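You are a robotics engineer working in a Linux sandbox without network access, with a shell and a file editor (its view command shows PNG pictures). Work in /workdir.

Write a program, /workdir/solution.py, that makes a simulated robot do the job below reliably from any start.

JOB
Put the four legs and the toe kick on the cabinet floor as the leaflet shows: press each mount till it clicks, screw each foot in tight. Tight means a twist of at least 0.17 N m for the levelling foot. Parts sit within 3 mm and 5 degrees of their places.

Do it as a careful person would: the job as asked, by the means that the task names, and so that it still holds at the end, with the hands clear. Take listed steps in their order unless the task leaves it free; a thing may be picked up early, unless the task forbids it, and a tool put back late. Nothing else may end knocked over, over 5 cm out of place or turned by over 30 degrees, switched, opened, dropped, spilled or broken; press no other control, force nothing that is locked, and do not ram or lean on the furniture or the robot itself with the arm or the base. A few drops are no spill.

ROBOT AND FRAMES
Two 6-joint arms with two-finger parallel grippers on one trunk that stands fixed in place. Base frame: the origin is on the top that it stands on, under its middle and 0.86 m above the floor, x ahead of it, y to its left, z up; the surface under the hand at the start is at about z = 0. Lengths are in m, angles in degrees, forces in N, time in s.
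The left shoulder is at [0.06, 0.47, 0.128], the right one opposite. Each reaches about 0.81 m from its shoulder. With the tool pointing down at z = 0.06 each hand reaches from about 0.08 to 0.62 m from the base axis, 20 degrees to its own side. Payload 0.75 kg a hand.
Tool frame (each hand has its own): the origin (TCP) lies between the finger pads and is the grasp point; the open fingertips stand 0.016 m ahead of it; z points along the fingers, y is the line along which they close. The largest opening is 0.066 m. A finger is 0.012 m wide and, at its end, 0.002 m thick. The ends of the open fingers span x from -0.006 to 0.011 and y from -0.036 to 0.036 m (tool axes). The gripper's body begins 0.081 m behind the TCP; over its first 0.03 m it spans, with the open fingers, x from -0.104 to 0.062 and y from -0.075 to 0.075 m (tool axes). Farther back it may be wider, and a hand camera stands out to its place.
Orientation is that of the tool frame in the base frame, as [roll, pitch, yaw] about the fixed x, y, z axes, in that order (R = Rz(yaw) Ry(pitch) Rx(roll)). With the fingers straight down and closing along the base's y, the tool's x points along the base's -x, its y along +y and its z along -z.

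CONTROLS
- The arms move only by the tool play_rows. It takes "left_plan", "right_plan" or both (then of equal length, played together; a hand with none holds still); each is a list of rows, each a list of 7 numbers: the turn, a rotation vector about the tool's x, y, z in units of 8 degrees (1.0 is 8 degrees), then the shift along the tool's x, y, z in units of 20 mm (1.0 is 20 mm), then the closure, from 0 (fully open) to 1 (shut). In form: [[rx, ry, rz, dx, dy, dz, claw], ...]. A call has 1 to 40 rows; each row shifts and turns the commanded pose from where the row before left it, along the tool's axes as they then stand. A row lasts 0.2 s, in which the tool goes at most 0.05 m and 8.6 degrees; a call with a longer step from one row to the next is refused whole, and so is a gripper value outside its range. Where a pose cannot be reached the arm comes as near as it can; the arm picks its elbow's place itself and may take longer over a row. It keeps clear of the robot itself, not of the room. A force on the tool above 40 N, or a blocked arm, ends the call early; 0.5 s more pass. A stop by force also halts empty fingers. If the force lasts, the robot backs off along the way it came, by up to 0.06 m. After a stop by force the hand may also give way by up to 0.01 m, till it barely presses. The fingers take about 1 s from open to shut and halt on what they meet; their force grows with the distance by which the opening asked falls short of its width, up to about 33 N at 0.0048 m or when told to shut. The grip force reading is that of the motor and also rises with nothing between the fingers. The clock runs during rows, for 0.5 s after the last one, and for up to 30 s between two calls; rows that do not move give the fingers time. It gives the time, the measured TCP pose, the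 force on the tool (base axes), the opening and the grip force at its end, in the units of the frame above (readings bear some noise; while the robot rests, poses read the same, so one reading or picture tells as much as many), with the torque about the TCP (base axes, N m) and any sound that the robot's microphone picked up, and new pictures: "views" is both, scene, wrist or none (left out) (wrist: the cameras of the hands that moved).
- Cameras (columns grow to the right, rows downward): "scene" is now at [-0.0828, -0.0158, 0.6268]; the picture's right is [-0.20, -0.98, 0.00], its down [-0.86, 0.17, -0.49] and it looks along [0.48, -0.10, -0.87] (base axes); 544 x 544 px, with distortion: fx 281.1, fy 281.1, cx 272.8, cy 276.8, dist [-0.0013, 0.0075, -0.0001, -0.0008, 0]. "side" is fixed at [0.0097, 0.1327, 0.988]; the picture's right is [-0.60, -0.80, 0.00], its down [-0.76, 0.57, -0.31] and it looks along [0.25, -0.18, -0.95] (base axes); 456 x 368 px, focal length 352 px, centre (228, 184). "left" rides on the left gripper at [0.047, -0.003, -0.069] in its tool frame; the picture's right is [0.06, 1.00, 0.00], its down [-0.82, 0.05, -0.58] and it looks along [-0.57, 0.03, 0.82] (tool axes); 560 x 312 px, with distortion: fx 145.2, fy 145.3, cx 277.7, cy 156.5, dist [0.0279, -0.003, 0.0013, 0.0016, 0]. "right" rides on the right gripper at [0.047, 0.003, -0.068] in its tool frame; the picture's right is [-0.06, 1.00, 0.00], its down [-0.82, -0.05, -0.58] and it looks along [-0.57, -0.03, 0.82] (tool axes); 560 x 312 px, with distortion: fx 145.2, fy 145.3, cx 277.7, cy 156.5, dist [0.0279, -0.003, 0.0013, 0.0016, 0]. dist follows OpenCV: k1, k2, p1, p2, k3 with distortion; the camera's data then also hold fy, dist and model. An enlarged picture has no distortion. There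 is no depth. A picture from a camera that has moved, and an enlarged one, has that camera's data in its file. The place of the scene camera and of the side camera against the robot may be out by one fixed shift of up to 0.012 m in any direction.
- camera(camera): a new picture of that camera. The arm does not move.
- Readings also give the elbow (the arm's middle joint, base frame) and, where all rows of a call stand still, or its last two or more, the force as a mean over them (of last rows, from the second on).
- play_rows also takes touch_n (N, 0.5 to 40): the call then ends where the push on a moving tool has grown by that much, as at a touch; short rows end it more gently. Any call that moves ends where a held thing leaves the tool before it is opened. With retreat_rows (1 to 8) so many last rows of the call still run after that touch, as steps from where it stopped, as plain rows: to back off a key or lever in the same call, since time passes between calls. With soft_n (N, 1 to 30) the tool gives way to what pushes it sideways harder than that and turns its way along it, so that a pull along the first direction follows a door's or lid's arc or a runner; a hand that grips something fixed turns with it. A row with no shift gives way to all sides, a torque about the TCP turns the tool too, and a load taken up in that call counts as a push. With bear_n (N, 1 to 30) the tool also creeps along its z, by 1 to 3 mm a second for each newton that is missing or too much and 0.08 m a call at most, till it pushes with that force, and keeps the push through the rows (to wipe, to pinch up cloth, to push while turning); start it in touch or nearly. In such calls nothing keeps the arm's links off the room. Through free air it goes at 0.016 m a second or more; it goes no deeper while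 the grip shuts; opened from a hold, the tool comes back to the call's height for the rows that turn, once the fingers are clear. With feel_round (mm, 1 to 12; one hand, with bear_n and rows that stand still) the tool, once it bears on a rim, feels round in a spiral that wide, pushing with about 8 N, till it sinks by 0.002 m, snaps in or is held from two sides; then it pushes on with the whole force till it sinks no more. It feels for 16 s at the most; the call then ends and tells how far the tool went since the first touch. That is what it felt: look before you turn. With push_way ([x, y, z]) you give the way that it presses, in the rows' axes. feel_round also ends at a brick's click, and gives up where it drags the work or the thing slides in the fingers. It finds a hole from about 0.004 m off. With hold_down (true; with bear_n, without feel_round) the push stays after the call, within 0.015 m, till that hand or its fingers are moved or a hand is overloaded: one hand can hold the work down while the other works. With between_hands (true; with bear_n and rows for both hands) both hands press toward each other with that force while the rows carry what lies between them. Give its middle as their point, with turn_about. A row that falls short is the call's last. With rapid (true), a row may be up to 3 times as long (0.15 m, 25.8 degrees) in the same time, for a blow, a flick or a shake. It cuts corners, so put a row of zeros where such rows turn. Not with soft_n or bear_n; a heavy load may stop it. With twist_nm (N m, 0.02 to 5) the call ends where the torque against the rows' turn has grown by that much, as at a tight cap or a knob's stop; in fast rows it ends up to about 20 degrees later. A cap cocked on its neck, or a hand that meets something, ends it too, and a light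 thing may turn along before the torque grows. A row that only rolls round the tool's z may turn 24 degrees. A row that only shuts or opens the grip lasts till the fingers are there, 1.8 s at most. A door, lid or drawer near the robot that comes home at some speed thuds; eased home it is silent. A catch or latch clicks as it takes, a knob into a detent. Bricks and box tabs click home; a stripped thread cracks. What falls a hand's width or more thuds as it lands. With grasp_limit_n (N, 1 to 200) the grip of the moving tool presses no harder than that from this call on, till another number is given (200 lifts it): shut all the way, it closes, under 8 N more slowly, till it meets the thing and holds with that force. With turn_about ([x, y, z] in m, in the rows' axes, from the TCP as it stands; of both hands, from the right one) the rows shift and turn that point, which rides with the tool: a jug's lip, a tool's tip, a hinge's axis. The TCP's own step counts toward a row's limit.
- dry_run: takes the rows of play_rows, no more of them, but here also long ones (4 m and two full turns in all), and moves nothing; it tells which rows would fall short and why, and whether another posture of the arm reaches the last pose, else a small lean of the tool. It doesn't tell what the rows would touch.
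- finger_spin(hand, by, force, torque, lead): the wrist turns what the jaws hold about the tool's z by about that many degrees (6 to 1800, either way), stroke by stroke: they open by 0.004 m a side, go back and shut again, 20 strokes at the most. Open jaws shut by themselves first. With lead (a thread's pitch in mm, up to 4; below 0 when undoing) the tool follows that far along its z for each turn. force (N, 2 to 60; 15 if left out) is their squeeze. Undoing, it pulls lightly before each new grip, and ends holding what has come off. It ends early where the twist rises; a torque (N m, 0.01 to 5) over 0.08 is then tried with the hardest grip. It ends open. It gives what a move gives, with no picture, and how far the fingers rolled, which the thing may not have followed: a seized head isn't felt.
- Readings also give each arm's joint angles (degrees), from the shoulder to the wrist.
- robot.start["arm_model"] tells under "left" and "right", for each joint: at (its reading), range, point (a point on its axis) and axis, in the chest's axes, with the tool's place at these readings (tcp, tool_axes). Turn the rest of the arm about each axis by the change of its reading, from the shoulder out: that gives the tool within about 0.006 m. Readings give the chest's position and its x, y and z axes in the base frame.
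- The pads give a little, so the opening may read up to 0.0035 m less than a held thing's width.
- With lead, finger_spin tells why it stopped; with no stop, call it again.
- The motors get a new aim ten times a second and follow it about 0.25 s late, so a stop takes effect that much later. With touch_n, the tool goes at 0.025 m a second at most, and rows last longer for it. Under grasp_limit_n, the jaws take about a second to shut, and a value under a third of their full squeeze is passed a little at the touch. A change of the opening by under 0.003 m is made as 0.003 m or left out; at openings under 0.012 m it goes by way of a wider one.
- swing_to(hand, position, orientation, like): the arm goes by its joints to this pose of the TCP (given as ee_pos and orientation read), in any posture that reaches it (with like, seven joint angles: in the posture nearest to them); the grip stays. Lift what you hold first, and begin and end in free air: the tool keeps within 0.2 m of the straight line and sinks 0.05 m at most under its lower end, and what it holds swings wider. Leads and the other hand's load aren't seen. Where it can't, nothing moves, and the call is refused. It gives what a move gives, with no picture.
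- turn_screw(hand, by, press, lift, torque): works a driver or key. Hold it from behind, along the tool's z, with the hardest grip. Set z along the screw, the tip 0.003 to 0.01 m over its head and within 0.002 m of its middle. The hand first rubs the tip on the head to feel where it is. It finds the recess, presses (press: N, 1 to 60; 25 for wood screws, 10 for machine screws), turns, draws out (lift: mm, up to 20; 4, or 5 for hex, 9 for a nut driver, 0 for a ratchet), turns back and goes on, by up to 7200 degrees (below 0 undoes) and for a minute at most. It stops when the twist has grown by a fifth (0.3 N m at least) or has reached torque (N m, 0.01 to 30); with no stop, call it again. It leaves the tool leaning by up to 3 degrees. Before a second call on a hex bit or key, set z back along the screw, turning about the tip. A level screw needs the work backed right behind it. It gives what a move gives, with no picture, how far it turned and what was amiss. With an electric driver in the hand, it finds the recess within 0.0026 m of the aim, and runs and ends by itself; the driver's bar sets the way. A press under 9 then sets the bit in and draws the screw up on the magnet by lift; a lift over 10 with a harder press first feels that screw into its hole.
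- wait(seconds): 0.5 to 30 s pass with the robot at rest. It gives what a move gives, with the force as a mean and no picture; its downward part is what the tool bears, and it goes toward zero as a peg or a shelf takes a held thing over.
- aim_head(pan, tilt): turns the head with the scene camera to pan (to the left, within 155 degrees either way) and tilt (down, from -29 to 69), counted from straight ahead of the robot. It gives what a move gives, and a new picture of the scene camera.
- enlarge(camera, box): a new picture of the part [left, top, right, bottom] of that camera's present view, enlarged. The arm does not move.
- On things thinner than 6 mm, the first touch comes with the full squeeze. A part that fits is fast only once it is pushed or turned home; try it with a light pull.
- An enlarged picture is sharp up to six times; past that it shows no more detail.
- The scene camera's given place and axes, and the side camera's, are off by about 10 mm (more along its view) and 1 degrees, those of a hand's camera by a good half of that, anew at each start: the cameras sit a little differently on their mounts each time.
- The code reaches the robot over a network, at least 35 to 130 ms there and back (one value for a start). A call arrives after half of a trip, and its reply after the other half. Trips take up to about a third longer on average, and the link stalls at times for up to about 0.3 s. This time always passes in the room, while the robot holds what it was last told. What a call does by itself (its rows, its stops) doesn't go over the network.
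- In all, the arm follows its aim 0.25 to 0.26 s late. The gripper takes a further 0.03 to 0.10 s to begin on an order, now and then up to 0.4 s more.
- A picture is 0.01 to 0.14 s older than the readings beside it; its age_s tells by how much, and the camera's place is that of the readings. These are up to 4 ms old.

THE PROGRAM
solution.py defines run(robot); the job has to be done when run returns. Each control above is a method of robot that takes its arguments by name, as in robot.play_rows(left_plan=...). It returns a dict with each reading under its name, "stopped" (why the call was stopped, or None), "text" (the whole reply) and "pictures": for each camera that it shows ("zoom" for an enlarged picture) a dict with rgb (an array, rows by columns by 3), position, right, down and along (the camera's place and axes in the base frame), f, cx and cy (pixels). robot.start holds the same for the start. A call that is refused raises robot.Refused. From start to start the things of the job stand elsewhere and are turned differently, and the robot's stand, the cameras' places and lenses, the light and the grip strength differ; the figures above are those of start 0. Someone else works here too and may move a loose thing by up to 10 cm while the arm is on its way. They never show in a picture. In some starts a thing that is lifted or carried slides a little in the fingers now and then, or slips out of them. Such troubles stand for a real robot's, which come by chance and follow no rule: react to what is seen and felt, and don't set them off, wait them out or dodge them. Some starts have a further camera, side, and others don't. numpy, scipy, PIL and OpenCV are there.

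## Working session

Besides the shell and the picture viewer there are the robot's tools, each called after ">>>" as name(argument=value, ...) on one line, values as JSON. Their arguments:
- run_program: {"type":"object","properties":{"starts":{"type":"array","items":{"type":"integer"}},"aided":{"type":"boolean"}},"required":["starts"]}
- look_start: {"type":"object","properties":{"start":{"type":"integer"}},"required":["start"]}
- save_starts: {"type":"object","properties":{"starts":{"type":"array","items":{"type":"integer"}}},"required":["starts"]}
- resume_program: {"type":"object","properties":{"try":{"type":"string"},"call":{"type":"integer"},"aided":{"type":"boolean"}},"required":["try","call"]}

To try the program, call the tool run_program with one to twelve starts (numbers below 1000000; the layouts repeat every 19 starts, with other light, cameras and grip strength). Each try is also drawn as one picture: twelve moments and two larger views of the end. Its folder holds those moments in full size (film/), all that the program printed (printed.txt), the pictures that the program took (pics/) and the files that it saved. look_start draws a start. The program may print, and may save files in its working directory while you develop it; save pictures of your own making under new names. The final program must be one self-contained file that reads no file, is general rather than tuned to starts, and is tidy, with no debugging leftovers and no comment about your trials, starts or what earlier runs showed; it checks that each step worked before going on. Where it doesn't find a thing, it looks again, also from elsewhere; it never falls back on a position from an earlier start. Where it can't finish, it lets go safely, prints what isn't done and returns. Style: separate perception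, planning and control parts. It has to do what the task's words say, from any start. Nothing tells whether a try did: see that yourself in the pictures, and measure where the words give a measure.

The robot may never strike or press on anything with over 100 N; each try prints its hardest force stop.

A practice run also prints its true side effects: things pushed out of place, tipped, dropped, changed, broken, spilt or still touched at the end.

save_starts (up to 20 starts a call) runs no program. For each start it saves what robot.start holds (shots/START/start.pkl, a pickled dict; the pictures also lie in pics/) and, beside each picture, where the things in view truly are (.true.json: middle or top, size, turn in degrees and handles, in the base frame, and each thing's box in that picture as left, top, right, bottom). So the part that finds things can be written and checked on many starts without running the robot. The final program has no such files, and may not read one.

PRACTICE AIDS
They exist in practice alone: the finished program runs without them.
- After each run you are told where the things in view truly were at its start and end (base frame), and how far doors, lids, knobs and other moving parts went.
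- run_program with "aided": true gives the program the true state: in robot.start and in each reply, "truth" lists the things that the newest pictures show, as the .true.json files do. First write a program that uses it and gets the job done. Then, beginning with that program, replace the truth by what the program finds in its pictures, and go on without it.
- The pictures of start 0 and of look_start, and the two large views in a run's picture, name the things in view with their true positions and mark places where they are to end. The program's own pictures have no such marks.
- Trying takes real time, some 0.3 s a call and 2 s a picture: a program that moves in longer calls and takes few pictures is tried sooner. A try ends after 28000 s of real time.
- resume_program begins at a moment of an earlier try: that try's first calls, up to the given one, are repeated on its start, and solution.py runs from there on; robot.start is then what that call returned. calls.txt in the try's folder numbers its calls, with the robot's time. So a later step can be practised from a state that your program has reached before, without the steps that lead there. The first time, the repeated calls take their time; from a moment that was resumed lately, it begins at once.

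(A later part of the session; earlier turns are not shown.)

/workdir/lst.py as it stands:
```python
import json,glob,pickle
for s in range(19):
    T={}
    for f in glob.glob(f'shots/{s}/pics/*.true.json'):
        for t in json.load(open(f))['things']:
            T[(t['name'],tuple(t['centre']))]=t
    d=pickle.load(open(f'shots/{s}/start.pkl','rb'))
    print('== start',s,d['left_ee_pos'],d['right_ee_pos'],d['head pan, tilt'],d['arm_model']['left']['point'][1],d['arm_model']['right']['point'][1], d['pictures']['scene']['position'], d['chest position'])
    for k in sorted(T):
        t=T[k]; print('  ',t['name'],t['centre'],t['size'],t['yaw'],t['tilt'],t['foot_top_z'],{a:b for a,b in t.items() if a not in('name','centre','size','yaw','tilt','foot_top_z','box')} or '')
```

View /workdir/view/all0.png

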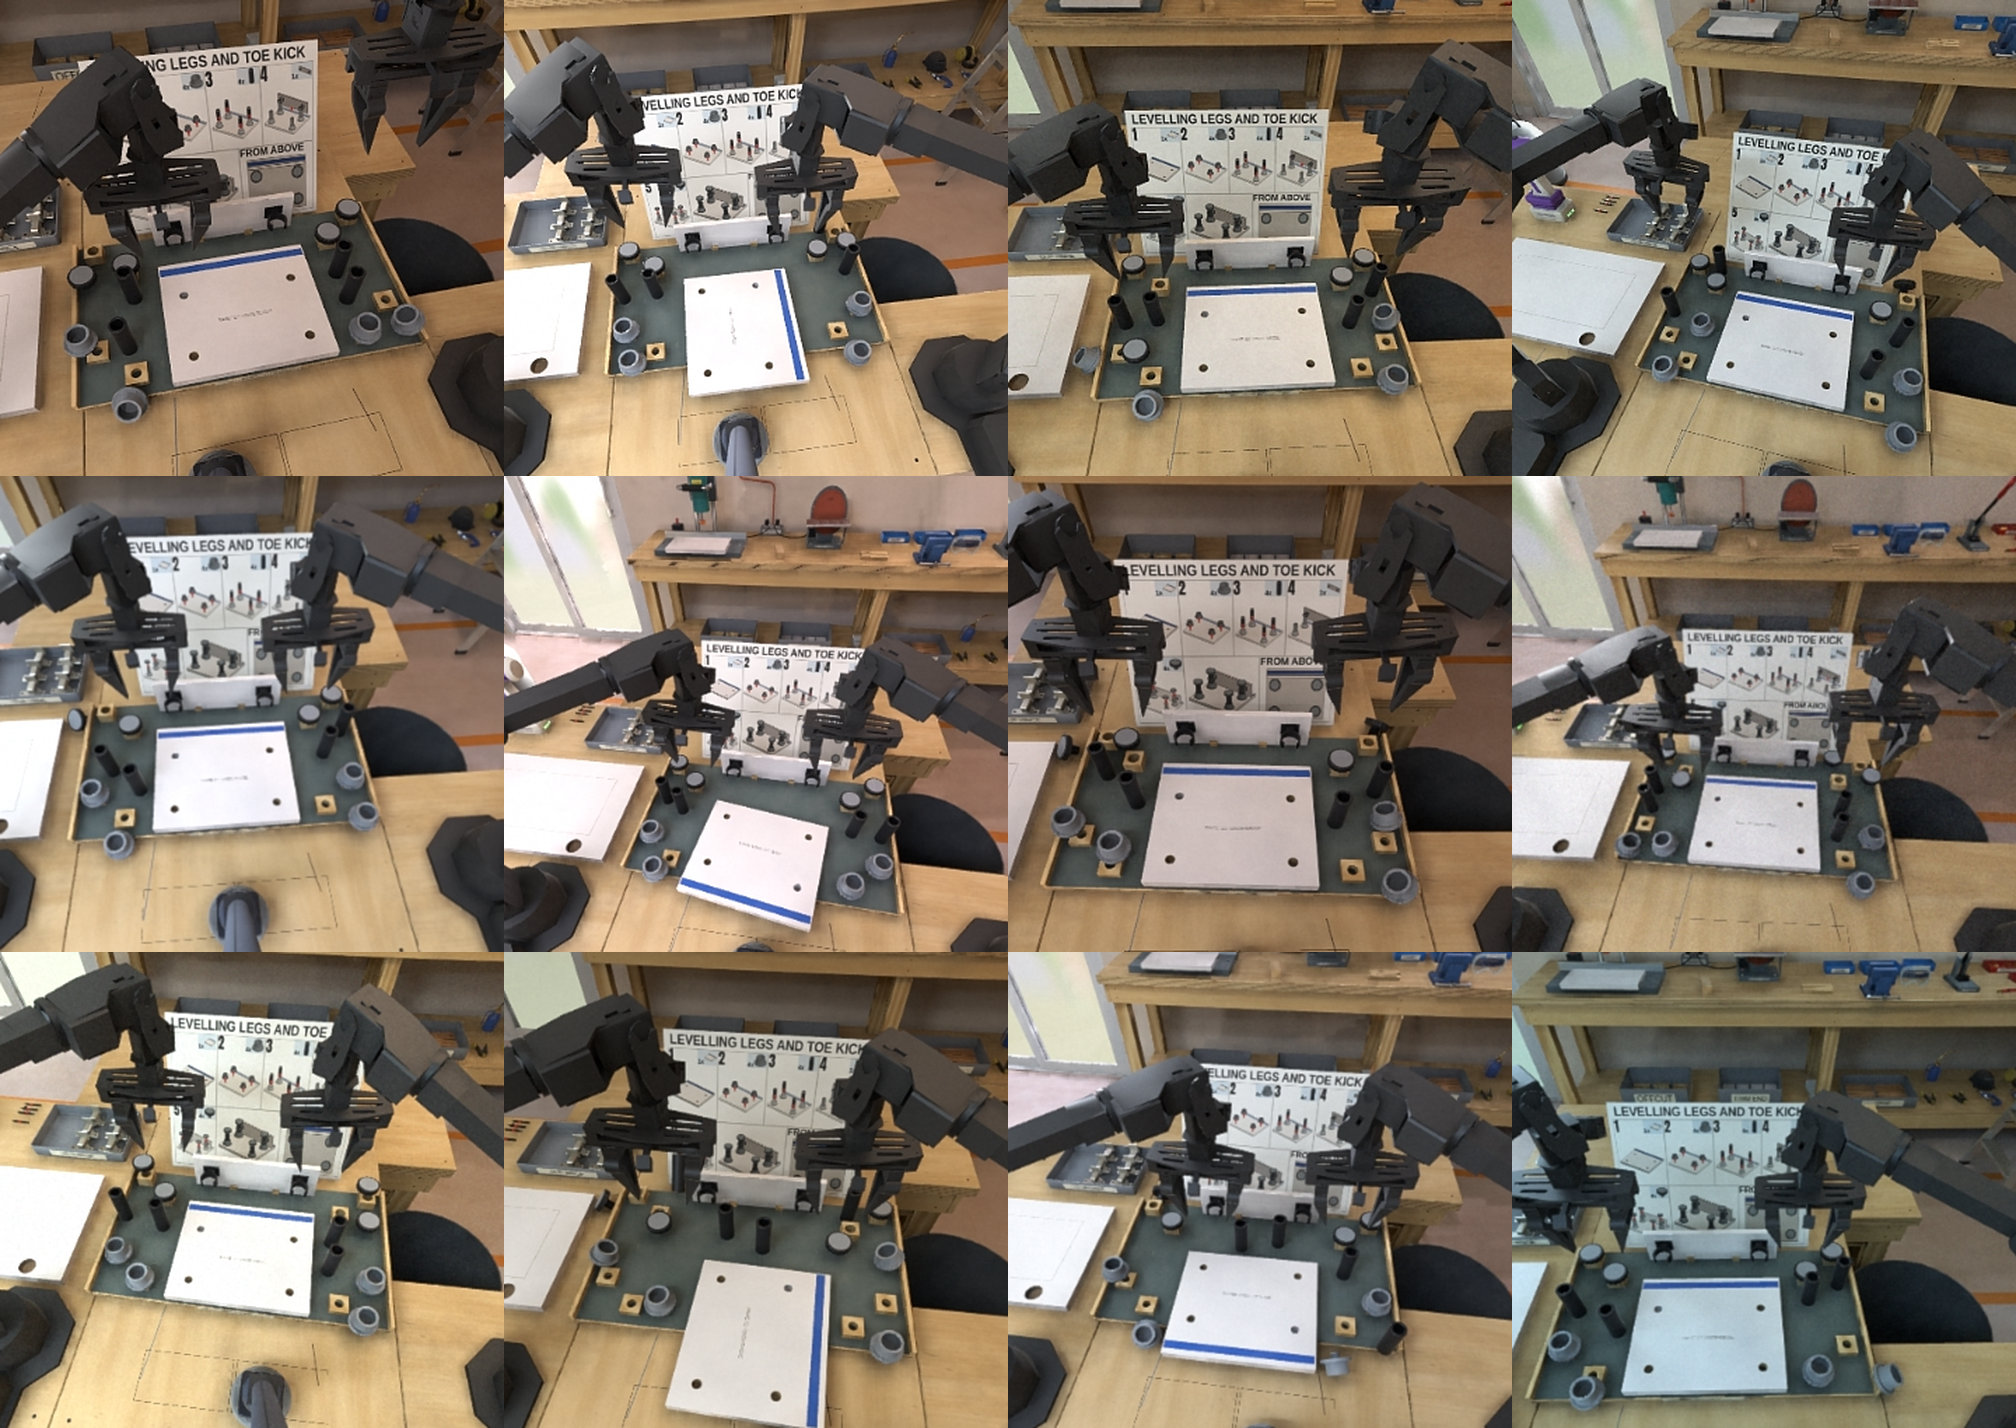

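```bash
cd /workdir; cat > solution.py <<'E'
import numpy as np, pickle
from PIL import Image
def run(robot):
    r=robot.swing_to(hand='left',position=[0.2,0.45,0.3],orientation=[180,0,180]); print(r['text'])
    r=robot.swing_to(hand='right',position=[0.2,-0.45,0.3],orientation=[180,0,180]); print(r['text'])
    r=robot.aim_head(pan=-8,tilt=50); print(r['text'])
    p=r['pictures']['scene']
    def proj(X):
        d=np.array(X)-p['position']; z=d@p['along']
        return p['cx']+p['f']*(d@p['right'])/z,p['cy']+p['f']*(d@p['down'])/z
    for X,w in [([0.62,-0.094,0.14],90),([0.63,0.01,0.19],46),([0.63,-0.19,0.19],46),([0.58,0.01,0.07],46),([0.58,-0.19,0.07],46),([0.29,-0.09,0.03],75),([0.46,-0.09,0.05],60),([0.2,0.15,0.03],46),([0.4,0.15,0.03],46),([0.2,-0.33,0.03],46),([0.43,-0.31,0.03],46)]:
        u,v=proj(X)
        z=robot.enlarge(camera='scene',box=[int(u-w),int(v-w),int(u+w),int(v+w)])
        print(z['text'],{k:(v.shape if k=='rgb' else v) for k,v in z['pictures']['zoom'].items()})
    print(z.keys()); print(robot.start.get('truth'))
    print(dir(robot))
E
```

```text
(no output)
```

>>> run_program(starts=[0], aided=true)

```text
start 0: the program ran to its end; ended at 5 s after 14 calls; force stops 0; side effects: none; picture: runs/003_start0/film.png
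truly, at the start (base frame, m): cabinet floor panel middle [0.291, -0.09, 0.023], turned -90.0 degrees; leg tube middle [0.36, 0.101, 0.054], turned 120.0 degrees; leg tube middle [0.28, -0.284, 0.054], turned -117.0 degrees; leg tube middle [0.258, 0.117, 0.054], turned -136.0 degrees; leg tube middle [0.341, -0.283, 0.054], turned -33.0 degrees; toe kick middle [0.463, -0.09, 0.054], turned -90.0 degrees; leg mount middle [0.15, 0.121, 0.027], turned -136.0 degrees; levelling foot middle [0.419, 0.107, 0.032], turned -90.0 degrees; leg mount middle [0.203, -0.287, 0.035], turned -90.0 degrees; levelling foot middle [0.419, -0.287, 0.032], turned -90.0 degrees; leg mount middle [0.277, 0.193, 0.036], turned -88.0 degrees; levelling foot middle [0.409, 0.187, 0.03], turned 35.0 degrees; leg mount middle [0.205, -0.364, 0.034], turned 117.0 degrees; levelling foot middle [0.473, -0.348, 0.032], turned -90.0 degrees; plinth legs kit board middle [0.335, -0.09, 0.018], turned -90.0 degrees; plinth legs leaflet middle [0.623, -0.094, 0.133], turned -92.0 degrees
truly, at the end (base frame, m): cabinet floor panel middle [0.291, -0.09, 0.023], turned -90.0 degrees; leg tube middle [0.36, 0.101, 0.054], turned 120.0 degrees; leg tube middle [0.28, -0.284, 0.054], turned -117.0 degrees; leg tube middle [0.258, 0.117, 0.054], turned -136.0 degrees; leg tube middle [0.341, -0.283, 0.054], turned -33.0 degrees; toe kick middle [0.463, -0.09, 0.054], turned -90.0 degrees; leg mount middle [0.15, 0.121, 0.027], turned -136.0 degrees; levelling foot middle [0.419, 0.107, 0.032], turned -90.0 degrees; leg mount middle [0.203, -0.287, 0.035], turned -90.0 degrees; levelling foot middle [0.419, -0.287, 0.032], turned -90.0 degrees; leg mount middle [0.277, 0.193, 0.036], turned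 -88.0 degrees; levelling foot middle [0.409, 0.187, 0.03], turned 35.0 degrees; leg mount middle [0.205, -0.364, 0.034], turned 117.0 degrees; levelling foot middle [0.473, -0.348, 0.032], turned -90.0 degrees; bored cabinet door middle [0.325, 0.5, 0.01], turned -90.0 degrees
_top_z': [0.014, 0.094]}, {'name': 'leg tube', 'centre': [0.28, -0.284, 0.054], 'size': [0.03, 0.03, 0.08], 'yaw': -117.0, 'tilt': 0, 'foot_top_z': [0.014, 0.094]}, {'name': 'leg tube', 'centre': [0.258, 0.117, 0.054], 'size': [0.03, 0.03, 0.08], 'yaw': -136.0, 'tilt': 0, 'foot_top_z': [0.014, 0.094]}, {'name': 'leg tube', 'centre': [0.341, -0.283, 0.054], 'size': [0.03, 0.03, 0.08], 'yaw': -33.0, 'tilt': 0, 'foot_top_z': [0.014, 0.094]}, {'name': 'toe kick', 'centre': [0.463, -0.09, 0.054], 'size': [0.28, 0.057, 0.08], 'yaw': -90.0, 'tilt': 0, 'foot_top_z': [0.014, 0.094]}, {'name': 'leg mount', 'centre': [0.15, 0.121, 0.027], 'size': [0.056, 0.056, 0.039], 'yaw': -136.0, 'tilt': 50, 'foot_top_z': [-0.016, 0.069]}, {'name': 'levelling foot', 'centre': [0.419, 0.107, 0.032], 'size': [0.052, 0.052, 0.032], 'yaw': -90.0, 'tilt': 0, 'foot_top_z': [0.016, 0.048]}, {'name': 'leg mount', 'centre': [0.203, -0.287, 0.035], 'size': [0.056, 0.056, 0.039], 'yaw': -90.0, 'tilt': 0, 'foot_top_z': [0.015, 0.054]}, {'name': 'levelling foot', 'centre': [0.419, -0.287, 0.032], 'size': [0.052, 0.052, 0.032], 'yaw': -90.0, 'tilt': 0, 'foot_top_z': [0.016, 0.048]}, {'name': 'leg mount', 'centre': [0.277, 0.193, 0.036], 'size': [0.056, 0.056, 0.039], 'yaw': -88.0, 'tilt': 3, 'foot_top_z': [0.015, 0.057]}, {'name': 'levelling foot', 'centre': [0.409, 0.187, 0.03], 'size': [0.052, 0.052, 0.032], 'yaw': 35.0, 'tilt': 0, 'foot_top_z': [0.014, 0.046]}, {'name': 'leg mount', 'centre': [0.205, -0.364, 0.034], 'size': [0.056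, 0.056, 0.039], 'yaw': 117.0, 'tilt': 27, 'foot_top_z': [-0.001, 0.069]}, {'name': 'levelling foot', 'centre': [0.473, -0.348, 0.032], 'size': [0.052, 0.052, 0.032], 'yaw': -90.0, 'tilt': 0, 'foot_top_z': [0.016, 0.048]}, {'name': 'plinth legs kit board', 'centre': [0.335, -0.09, 0.018], 'size': [0.6, 0.34, 0.036], 'yaw': -90.0, 'tilt': 0, 'foot_top_z': [0.0, 0.036]}, {'name': 'plinth legs leaflet', 'centre': [0.623, -0.094, 0.133], 'size': [0.42, 0.193, 0.265], 'yaw': -92.0, 'tilt': 0, 'foot_top_z': [0.0, 0.265]}]
['Refused', '__class__', '__delattr__', '__dict__', '__dir__', '__doc__', '__eq__', '__firstlineno__', '__format__', '__ge__', '__getattr__', '__getattribute__', '__getstate__', '__gt__', '__hash__', '__init__', '__init_subclass__', '__le__', '__lt__', '__module__', '__ne__', '__new__', '__reduce__', '__reduce_ex__', '__repr__', '__setattr__', '__sizeof__', '__static_attributes__', '__str__', '__subclasshook__', '__weakref__', '_answer', '_n', 'start']
```

```bash
cd /workdir; ls -R runs/003_start0; cat runs/003_start0/calls.txt; cut -c1-400 runs/003_start0/printed.txt | head -70
```

```text
runs/003_start0:
calls.txt
film
film.png
pics
printed.txt
solution.py

runs/003_start0/film:
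00_0s.png
01_0s.png
02_0s.png
03_5s.png
04_5s.png
05_5s.png
06_5s.png
07_5s.png
08_5s.png
09_5s.png
10_5s.png
11_5s.png

runs/003_start0/pics:
000_left.json
000_left.png
000_right.json
000_right.png
000_scene.json
000_scene.png
000_side.json
000_side.png
003_scene.json
003_scene.png
004_zoom.json
004_zoom.png
005_zoom.json
005_zoom.png
006_zoom.json
006_zoom.png
007_zoom.json
007_zoom.png
008_zoom.json
008_zoom.png
009_zoom.json
009_zoom.png
010_zoom.json
010_zoom.png
011_zoom.json
011_zoom.png
012_zoom.json
012_zoom.png
013_zoom.json
013_zoom.png
014_zoom.json
014_zoom.png
1 2.2 s swing_to
2 3.6 s swing_to
3 4.8 s aim_head
4 4.8 s enlarge
5 4.9 s enlarge
6 5.0 s enlarge
7 5.0 s enlarge
8 5.1 s enlarge
9 5.1 s enlarge
10 5.2 s enlarge
11 5.2 s enlarge
12 5.3 s enlarge
13 5.3 s enlarge
14 5.4 s enlarge
time: 2.2
left_ee_pos: [0.2016, 0.4489, 0.2995]
left_orientation: [179.9, -0.2, -180.0]
left_ft_force: [3.2, -2.9, 3.7]
left_wrist_torque: [-0.04, 0.02, 0.11]
left_finger_gap: 0.0661
left_grasp_force: 0.0
left_joint angles: [8.7, -38.3, 0.0, 109.1, -0.1, 109.5, 8.6]
left_elbow: [-0.0781, 0.491, 0.4001]
right_ee_pos: [0.309, -0.2819, 0.3222]
right_orientation: [-179.4, -0.9, -179.8]
right_ft_force: [0.6, 1.0, 1.6]
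right_wrist_torque: [-0.08, 0.04, -0.08]
right_finger_gap: 0.0661
right_grasp_force: 0.1
right_joint angles: [37.0, -5.7, 0.0, 78.3, 0.1, 108.5, 36.8]
right_elbow: [0.0843, -0.4521, 0.432]
chest position: [0.0, -0.0001, 0.1281]
chest axes: [[1.0, 0.0001, 0.0], [-0.0001, 1.0, 0.0], [0.0, 0.0, 1.0]]
head pan, tilt: [-11.5, 60.9]
time: 3.6
left_ee_pos: [0.2013, 0.4489, 0.2987]
left_orientation: [179.9, -0.3, -180.0]
left_ft_force: [2.2, -3.2, 4.1]
left_wrist_torque: [-0.02, -0.02, 0.07]
left_finger_gap: 0.0661
left_grasp_force: 0.1
left_joint angles: [8.6, -38.4, 0.0, 109.2, -0.1, 109.5, 8.5]
left_elbow: [-0.0781, 0.491, 0.4001]
right_ee_pos: [0.2019, -0.4488, 0.2994]
right_orientation: [179.9, -0.3, -179.8]
right_ft_force: [2.7, 2.3, 4.2]
right_wrist_torque: [0.03, -0.06, -0.07]
right_finger_gap: 0.0661
right_grasp_force: 0.1
right_joint angles: [8.3, -38.2, 0.0, 109.0, 0.2, 109.5, 8.0]
right_elbow: [-0.0771, -0.4901, 0.4012]
chest position: [0.0, -0.0001, 0.1281]
chest axes: [[1.0, -0.0001, 0.0], [0.0001, 1.0, 0.0], [0.0, 0.0, 1.0]]
head pan, tilt: [-11.5, 60.9]
time: 4.8
left_ee_pos: [0.2012, 0.4489, 0.2986]
left_orientation: [179.9, -0.3, -180.0]
left_ft_force: [2.3, -2.1, 4.2]
left_wrist_torque: [-0.05, 0.01, 0.06]
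left_finger_gap: 0.0661
left_grasp_force: 0.0
left_joint angles: [8.6, -38.4, 0.0, 109.3, -0.1, 109.5, 8.5]
left_elbow: [-0.0781, 0.491, 0.4001]
right_ee_pos: [0.2015, -0.4489, 0.2989]
right_orientation: [179.9, -0.4, -179.7]
right_ft_force: [2.6, 1.5, 3.5]
right_wrist_torque: [0.01, -0.08, -0.07]
right_finger_gap: 0.0661
right_grasp_force: 0.0
right_joint angles: [8.2, -38.3, 0.0, 109.2, 0.2, 109.5, 8.0]
right_elbow: [-0.0781, -0.4901, 0.4]
chest position: [0.0, -0.0001, 0.1281]
chest axes: [[1.0, 0.0, 0.0], [0.0, 1.0, 0.0], [0.0, 0.0, 1.0]]
head pan, tilt: [-8.1, 50.1]
3.02 times; it has an f, cx and cy of its own {'position': array([-0.0667, -0.0132,  0.6432]), 'right': array([-0.1403, -0.9901,  0.    ]), 'down': array([-0.7596,  0.1076, -0.6415]), 'along': array([ 0.6351, -0.09  , -0.7672]), 'f': 849.6, 'cx': 289.3, 'cy': 485.8, 'age_s': 0.032, 'rgb': (544, 544, 3)}
5.91 times; it has an f, cx and cy of its own {'position': array([-0.0667, -0.0132,  0.6432]), 'right': array([-0.1403, -0.9901,  0.    ]), 'down': array([-0.7596,  0.1076, -0.6415]), 'along': array([ 0.6351, -0.09  , -0.7671]), 'f': 1661.8, 'cx': 530.5, 'cy': 773.1, 'age_s': 0.049, 'rgb': (544, 544, 3)}
5.91 times; it has an f, cx and cy of its own {'position': array([-0.0667, -0.0132,  0.6432]), 'right': array([-0.1403, -0.9901,  0.    ]), 'down': array([-0.7596,  0.1076, -0.6415]), 'along': array([ 0.6351, -0.09  , -0.7671]), 'f': 1660.4, 'cx': 117.0, 'cy': 808.0, 'age_s': 0.042, 'rgb': (544, 544, 3)}
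5.91 times; it has an f, cx and cy of its own {'position': array([-0.0667, -0.0132,  0.6432]), 'right': array([-0.1403, -0.9901,  0.    ]), 'down': array([-0.7595,  0.1076, -0.6415]), 'along': array([ 0.6351, -0.09  , -0.7671]), 'f': 1661.8, 'cx': 495.1, 'cy': 513.0, 'age_s': 0.026, 'rgb': (544, 544, 3)}
5.91 times; it has an f, cx and cy of its own {'position': array([-0.0667, -0.0132,  0.6432]), 'right': array([-0.1403, -0.9901,  0.    ]), 'down': array([-0.7595,  0.1076, -0.6415]), 'along': array([ 0.6351, -0.09  , -0.7671]), 'f': 1661.8, 'cx': 110.9, 'cy': 548.7, 'age_s': 0.019, 'rgb': (544, 544, 3)}
3.63 times; it has an f, cx and cy of its own {'position': array([-0.0667, -0.0132,  0.6432]), 'right': array([-0.1403, -0.9901,  0.    ]), 'down': array([-0.7595,  0.1076, -0.6415]), 'along': array([ 0.6351, -0.09  , -0.7671]), 'f': 1019.2, 'cx': 234.6, 'cy': 107.9, 'age_s': 0.046, 'rgb': (544, 544, 3)}
4.53 times; it has an f, cx and cy of its own {'position': array([-0.0667, -0.0132,  0.6432]), 'right': array([-0.1403, -0.9901,  0.    ]), 'down': array([-0.7595,  0.1076, -0.6415]), 'along': array([ 0.6351, -0.09  , -0.7671]), 'f': 1274.2, 'cx': 270.8, 'cy': 320.9, 'age_s': 0.029, 'rgb': (544, 544, 3)}
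5.92 times; it has an f, cx and cy of its own {'position': array([-0.0667, -0.0132,  0.6432]), 'right': array([-0.1403, -0.9901,  0.    ]), 'down': array([-0.7595,  0.1076, -0.6415]), 'along': array([ 0.6351, -0.09  , -0.7671]), 'f': 1663.4, 'cx': 802.5, 'cy': -279.3, 'age_s': 0.022, 'rgb': (544, 544, 3)}
5.91 times; it has an f, cx and cy of its own {'position': array([-0.0667, -0.0132,  0.6432]), 'right': array([-0.1403, -0.9901,  0.    ]), 'down': array([-0.7595,  0.1076, -0.6415]), 'along': array([ 0.6351, -0.09  , -0.7671]), 'f': 1661.8, 'cx': 778.4, 'cy': 152.5, 'age_s': 0.049, 'rgb': (544, 544, 3)}
5.91 times; it has an f, cx and cy of its own {'position': array([-0.0667, -0.0132,  0.6432]), 'right': array([-0.1403, -0.9901,  0.    ]), 'down': array([-0.7595,  0.1076, -0.6415]), 'along': array([ 0.6351, -0.09  , -0.7671]), 'f': 1660.4, 'cx': -409.3, 'cy': -113.4, 'age_s': 0.042, 'rgb': (544, 544, 3)}
```

```bash
cd /workdir; cat > mont.py <<'E'
import sys
from PIL import Image, ImageDraw
def mont(files,out,cols=3,scale=1.0,label=True):
    ims=[Image.open(f).convert('RGB') for f in files]
    ims=[im.resize((int(im.width*scale),int(im.height*scale)),Image.LANCZOS) if scale!=1 else im for im in ims]
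    w=max(i.width for i in ims);h=max(i.height for i in ims)
    rows=(len(ims)+cols-1)//cols
    W=Image.new('RGB',(w*cols,h*rows))
    d=ImageDraw.Draw(W)
    for i,im in enumerate(ims):
        W.paste(im,((i%cols)*w,(i//cols)*h))
        if label: d.text(((i%cols)*w+3,(i//cols)*h+3),files[i].split('/')[-1],fill=(255,255,0))
    W.save(out)
if __name__=='__main__':
    mont(sys.argv[4:],sys.argv[1],int(sys.argv[2]),float(sys.argv[3]))
E
P=runs/003_start0/pics; python3 mont.py view/a.png 2 1.4 $P/005_zoom.png $P/006_zoom.png $P/007_zoom.png $P/008_zoom.png;  python3 mont.py view/b.png 3 1 $P/009_zoom.png $P/01[0-4]_zoom.png
```

```text
(no output)
```

View /workdir/view/a.png

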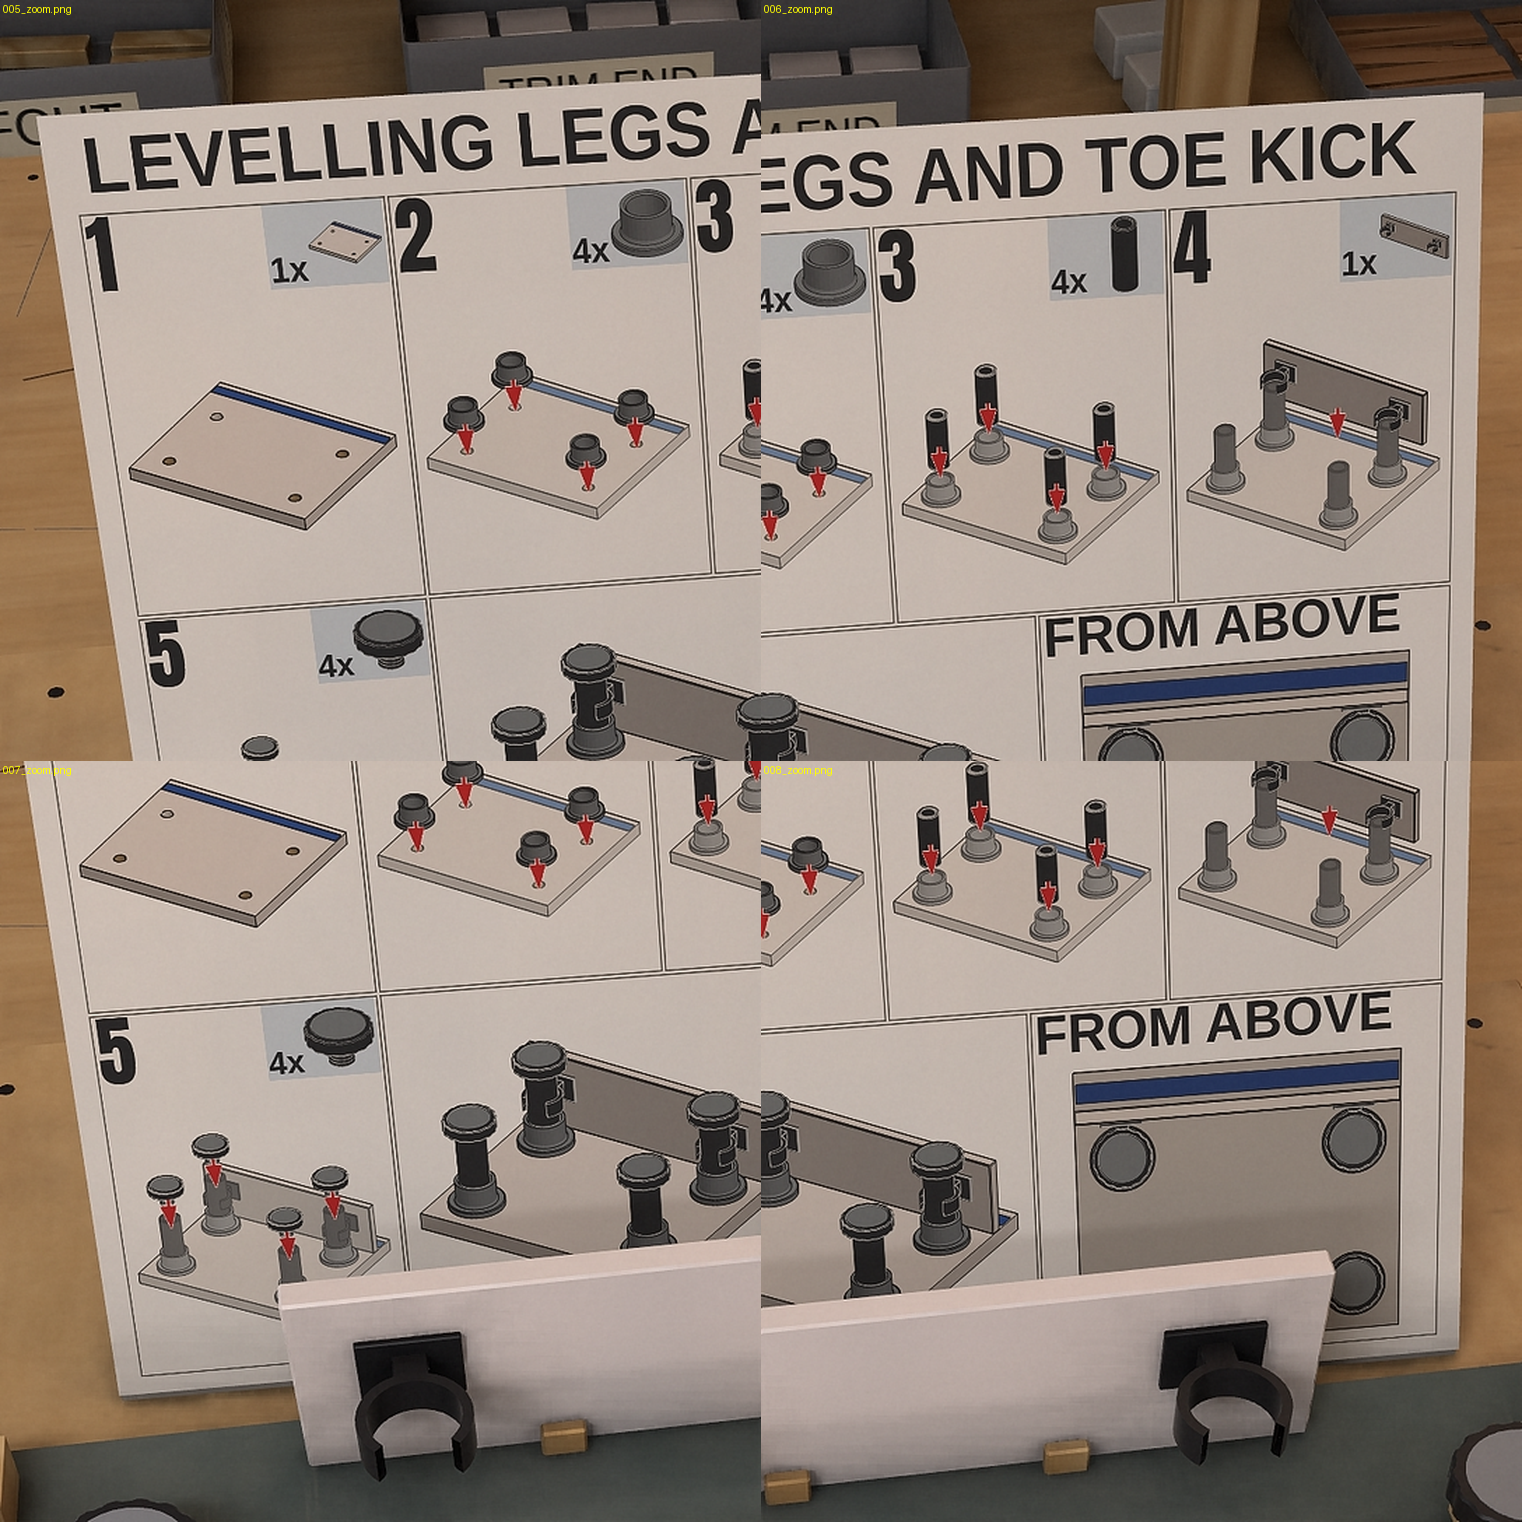

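View /workdir/view/b.png

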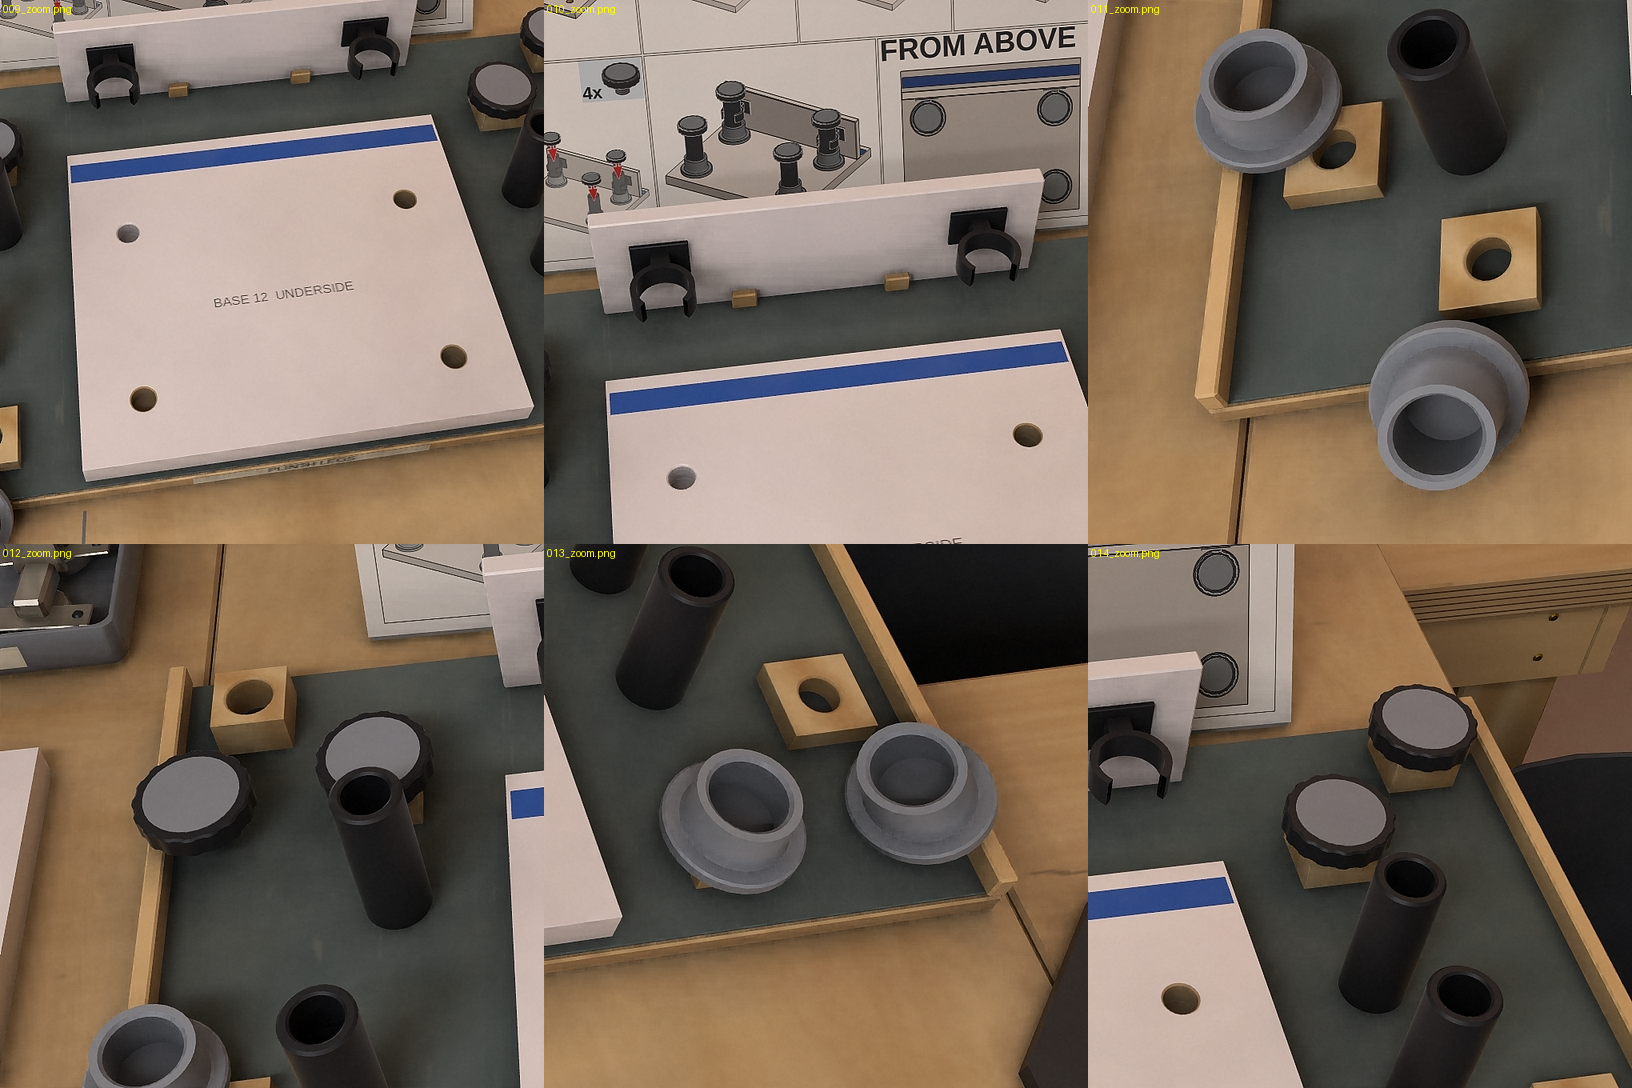

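View /workdir/runs/003_start0/film.png

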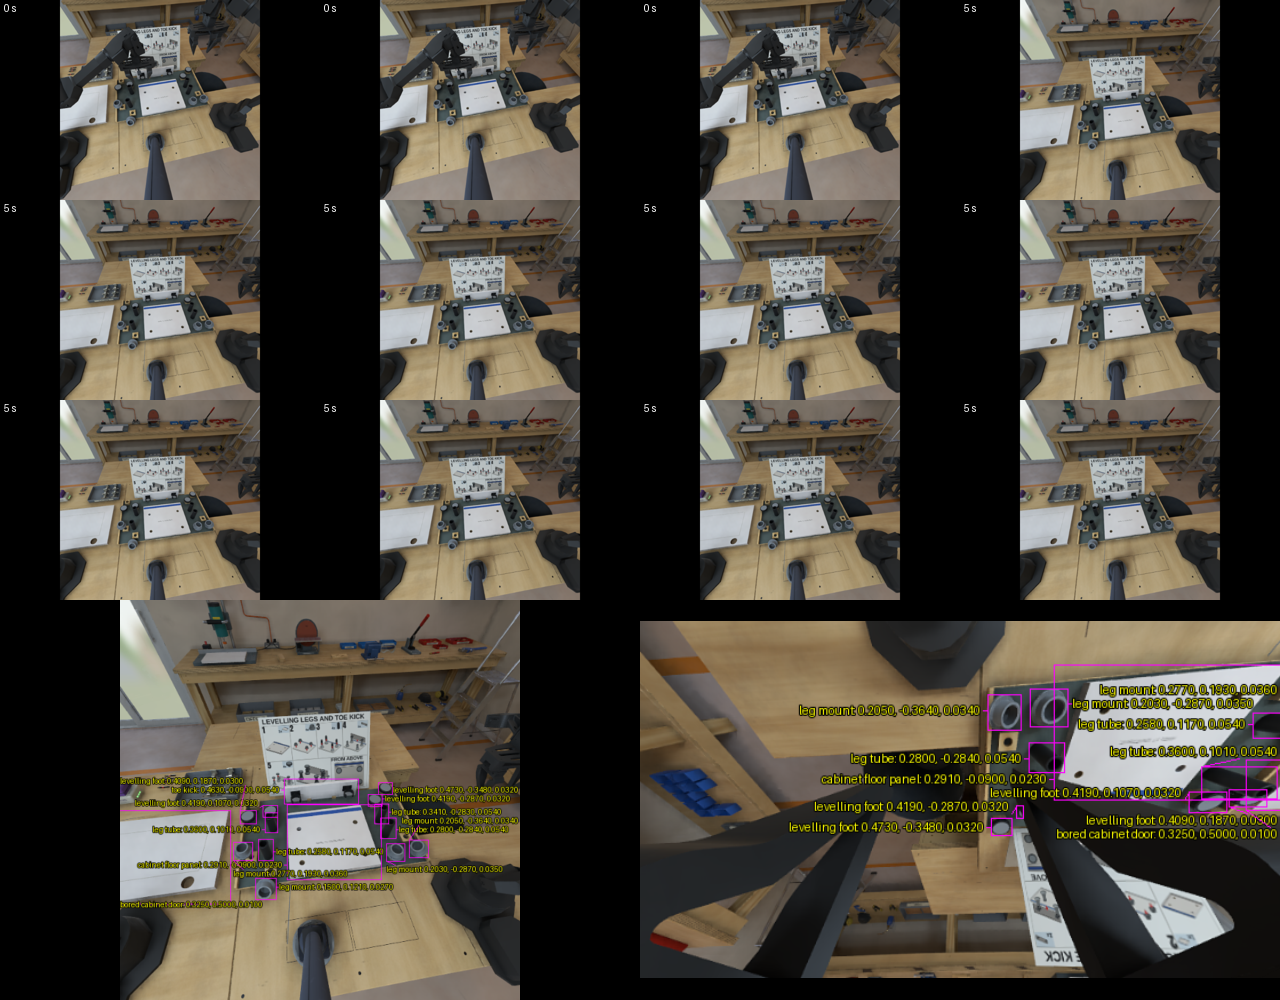

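```bash
cd /workdir
cat > solution.py <<'E'
import numpy as np, pickle, os, time
from scipy.spatial.transform import Rotation as Rot
def pose(r,h): return np.array(r[h+'_ee_pos']),Rot.from_euler('xyz',r[h+'_orientation'],degrees=True)
def rows(p0,R0,p1,R1,claw,step=0.02,n=None):
    dv=(R0.inv()*R1).as_rotvec()
    n=n or int(max(1,np.ceil(np.linalg.norm(p1-p0)/step),np.ceil(np.degrees(np.linalg.norm(dv))/8)))
    out=[];R=R0
    for i in range(n):
        out.append(list(np.degrees(dv/n)/8)+list(R.inv().apply((p1-p0)/n)/0.02)+[claw]); R=R*Rot.from_rotvec(dv/n)
    return [[float(x) for x in r] for r in out]
def run(robot):
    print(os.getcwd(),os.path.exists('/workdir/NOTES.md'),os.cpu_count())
    t=time.time()
    def show(tag,r,h='right'):
        print(tag,r['time'],r[h+'_ee_pos'],r[h+'_orientation'],r[h+'_ft_force'],r[h+'_wrist_torque'],r[h+'_finger_gap'],r[h+'_joint angles'],r['stopped'],round(time.time()-t,1))
    r=robot.swing_to(hand='left',position=[0.2,0.45,0.3],orientation=[180,0,180])
    D=Rot.from_euler('xyz',[180,0,180],degrees=True)
    p,R=pose(r,'right')
    r=robot.play_rows(right_plan=rows(p,R,np.array([0.25,-0.12,0.2]),D,0)); show('go',r); print(r['text']); print(r.keys())
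    for i in range(3):
        r=robot.play_rows(right_plan=[[0,0,0,0,0,0,0]]); show('zero',r)
    for d in [1,1,1,1,-1,-1,-1,-1,-1,-1]:
        r=robot.play_rows(right_plan=[[0,0,0,d*0.05,0,0,0]]); show('x%d'%d,r)
    for d in [1,1,1,1,-1,-1,-1,-1,-1,-1]:
        r=robot.play_rows(right_plan=[[0,0,0,0,d*0.05,0,0]]); show('y%d'%d,r)
    for d in [1,1,1,1,-1,-1,-1,-1,-1,-1]:
        r=robot.play_rows(right_plan=[[0,0,0,0,0,d*0.05,0]]); show('z%d'%d,r)
    r=robot.wait(seconds=3); show('wait',r)
    r=robot.camera(camera='right'); show('cam',r) if 'time' in r else print(r['text'])
    for box in [[0,0,560,312],[140,0,420,156],[140,78,420,234],[0,0,280,312],[230,130,330,186]]:
        z=robot.enlarge(camera='right',box=box); print(z['text'],{k:(v.shape if k=='rgb' else v) for k,v in z['pictures']['zoom'].items()},round(time.time()-t,1))
    r=robot.play_rows(right_plan=[[0,0,0,0,0,0,1]],views='both'); show('shut',r)
    z=robot.enlarge(camera='right',box=[210,110,350,250])
    r=robot.play_rows(right_plan=[[0,0,0,0,0,0,0.5]],views='wrist'); show('half',r)
    z=robot.enlarge(camera='right',box=[190,110,370,210])
    z=robot.enlarge(camera='scene',box=[200,130,380,310])
    print(robot.dry_run(right_plan=[[0,0,0,0,0,-30,0]]))
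E
```

```text
(no output)
```

>>> run_program(starts=[0])

```text
start 0: the program ran to its end; ended at 37 s after 48 calls; force stops 0; side effects: none; picture: runs/004_start0/film.png
truly, at the start (base frame, m): cabinet floor panel middle [0.291, -0.09, 0.023], turned -90.0 degrees; leg tube middle [0.36, 0.101, 0.054], turned 120.0 degrees; leg tube middle [0.28, -0.284, 0.054], turned -117.0 degrees; leg tube middle [0.258, 0.117, 0.054], turned -136.0 degrees; leg tube middle [0.341, -0.283, 0.054], turned -33.0 degrees; toe kick middle [0.463, -0.09, 0.054], turned -90.0 degrees; leg mount middle [0.15, 0.121, 0.027], turned -136.0 degrees; levelling foot middle [0.419, 0.107, 0.032], turned -90.0 degrees; leg mount middle [0.203, -0.287, 0.035], turned -90.0 degrees; levelling foot middle [0.419, -0.287, 0.032], turned -90.0 degrees; leg mount middle [0.277, 0.193, 0.036], turned -88.0 degrees; levelling foot middle [0.409, 0.187, 0.03], turned 35.0 degrees; leg mount middle [0.205, -0.364, 0.034], turned 117.0 degrees; levelling foot middle [0.473, -0.348, 0.032], turned -90.0 degrees; plinth legs kit board middle [0.335, -0.09, 0.018], turned -90.0 degrees; plinth legs leaflet middle [0.623, -0.094, 0.133], turned -92.0 degrees
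truly, at the end (base frame, m): cabinet floor panel middle [0.291, -0.09, 0.023], turned -90.0 degrees; leg tube middle [0.36, 0.101, 0.054], turned 120.0 degrees; leg tube middle [0.28, -0.284, 0.054], turned -117.0 degrees; leg tube middle [0.258, 0.117, 0.054], turned -136.0 degrees; leg tube middle [0.341, -0.283, 0.054], turned -33.0 degrees; toe kick middle [0.463, -0.09, 0.054], turned -90.0 degrees; leg mount middle [0.15, 0.121, 0.027], turned -136.0 degrees; levelling foot middle [0.419, 0.107, 0.032], turned -90.0 degrees; leg mount middle [0.203, -0.287, 0.035], turned -90.0 degrees; levelling foot middle [0.419, -0.287, 0.032], turned -90.0 degrees; leg mount middle [0.277, 0.193, 0.036], turned -88.0 degrees; levelling foot middle [0.409, 0.187, 0.03], turned 35.0 degrees; leg mount middle [0.205, -0.364, 0.034], turned 117.0 degrees; levelling foot middle [0.473, -0.348, 0.032], turned -90.0 degrees; plinth legs kit board middle [0.335, -0.09, 0.018], turned -90.0 degrees; bored cabinet door middle [0.325, 0.5, 0.01], turned -90.0 degrees
.6, -0.8, -4.1] [0.12, -0.02, -0.03] 0.0661 [61.5, 8.2, 0.0, 86.1, -0.7, 87.0, 61.7] None 21.0
wait 33.5 [0.2513, -0.1227, 0.1948] [-178.5, 0.0, 179.9] [0.1, -0.1, -3.6] [0.08, -0.01, -0.04] 0.0661 [61.5, 8.2, 0.0, 86.0, -0.7, 87.1, 61.7] None 23.0
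taken
1.03 times; it has an f, cx and cy of its own {'position': array([ 0.2033, -0.1169,  0.2634]), 'right': array([ 0.0622,  0.9977, -0.0243]), 'down': array([ 0.8168, -0.0368,  0.5758]), 'along': array([ 0.5736, -0.0557, -0.8173]), 'f': 149.1, 'cx': 280.0, 'cy': 156.9, 'age_s': 0.032, 'rgb': (312, 560, 3)} 24.0
2.04 times; it has an f, cx and cy of its own {'position': array([ 0.2033, -0.1169,  0.2634]), 'right': array([ 0.0622,  0.9977, -0.0243]), 'down': array([ 0.8167, -0.0369,  0.5758]), 'along': array([ 0.5736, -0.0557, -0.8173]), 'f': 296.9, 'cx': 276.7, 'cy': 312.6, 'age_s': 0.025, 'rgb': (312, 560, 3)} 24.4
2.02 times; it has an f, cx and cy of its own {'position': array([ 0.2033, -0.1169,  0.2634]), 'right': array([ 0.0622,  0.9977, -0.0243]), 'down': array([ 0.8167, -0.0369,  0.5758]), 'along': array([ 0.5736, -0.0557, -0.8173]), 'f': 292.6, 'cx': 276.7, 'cy': 157.2, 'age_s': 0.042, 'rgb': (312, 560, 3)} 24.9
1.03 times; it has an f, cx and cy of its own {'position': array([ 0.2033, -0.1169,  0.2634]), 'right': array([ 0.0622,  0.9977, -0.0242]), 'down': array([ 0.8167, -0.0369,  0.5758]), 'along': array([ 0.5736, -0.0556, -0.8172]), 'f': 149.1, 'cx': 282.3, 'cy': 156.9, 'age_s': 0.025, 'rgb': (312, 560, 3)} 25.3
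5.58 times; it has an f, cx and cy of its own {'position': array([ 0.2033, -0.1169,  0.2634]), 'right': array([ 0.0622,  0.9977, -0.0242]), 'down': array([ 0.8167, -0.0369,  0.5758]), 'along': array([ 0.5736, -0.0556, -0.8172]), 'f': 809.7, 'cx': 267.7, 'cy': 147.5, 'age_s': 0.042, 'rgb': (312, 560, 3)} 25.6
shut 35.4 [0.2514, -0.1226, 0.1952] [-178.6, 0.1, 179.9] [0.2, 2.9, -2.2] [-0.02, -0.06, -0.07] 0.0 [61.5, 8.2, 0.0, 86.0, -0.7, 87.1, 61.6] None 27.3
half 36.8 [0.2513, -0.1225, 0.1952] [-178.7, 0.1, -180.0] [0.5, 3.9, 0.0] [-0.16, -0.03, -0.08] 0.0331 [61.5, 8.1, 0.0, 86.0, -0.7, 87.0, 61.5] None 28.7
{'stopped': None, 'text': 'right hand would fall short: row 1 (row 1: joint 5 at its end (1 is at the shoulder); short by 0.435 m and 0.0 degrees; no clear posture reaches the last pose from here)', 'right hand would fall short': 'row 1 (row 1: joint 5 at its end (1 is at the shoulder); short by 0.435 m and 0.0 degrees; no clear posture reaches the last pose from here)', 'pictures': {}}
```

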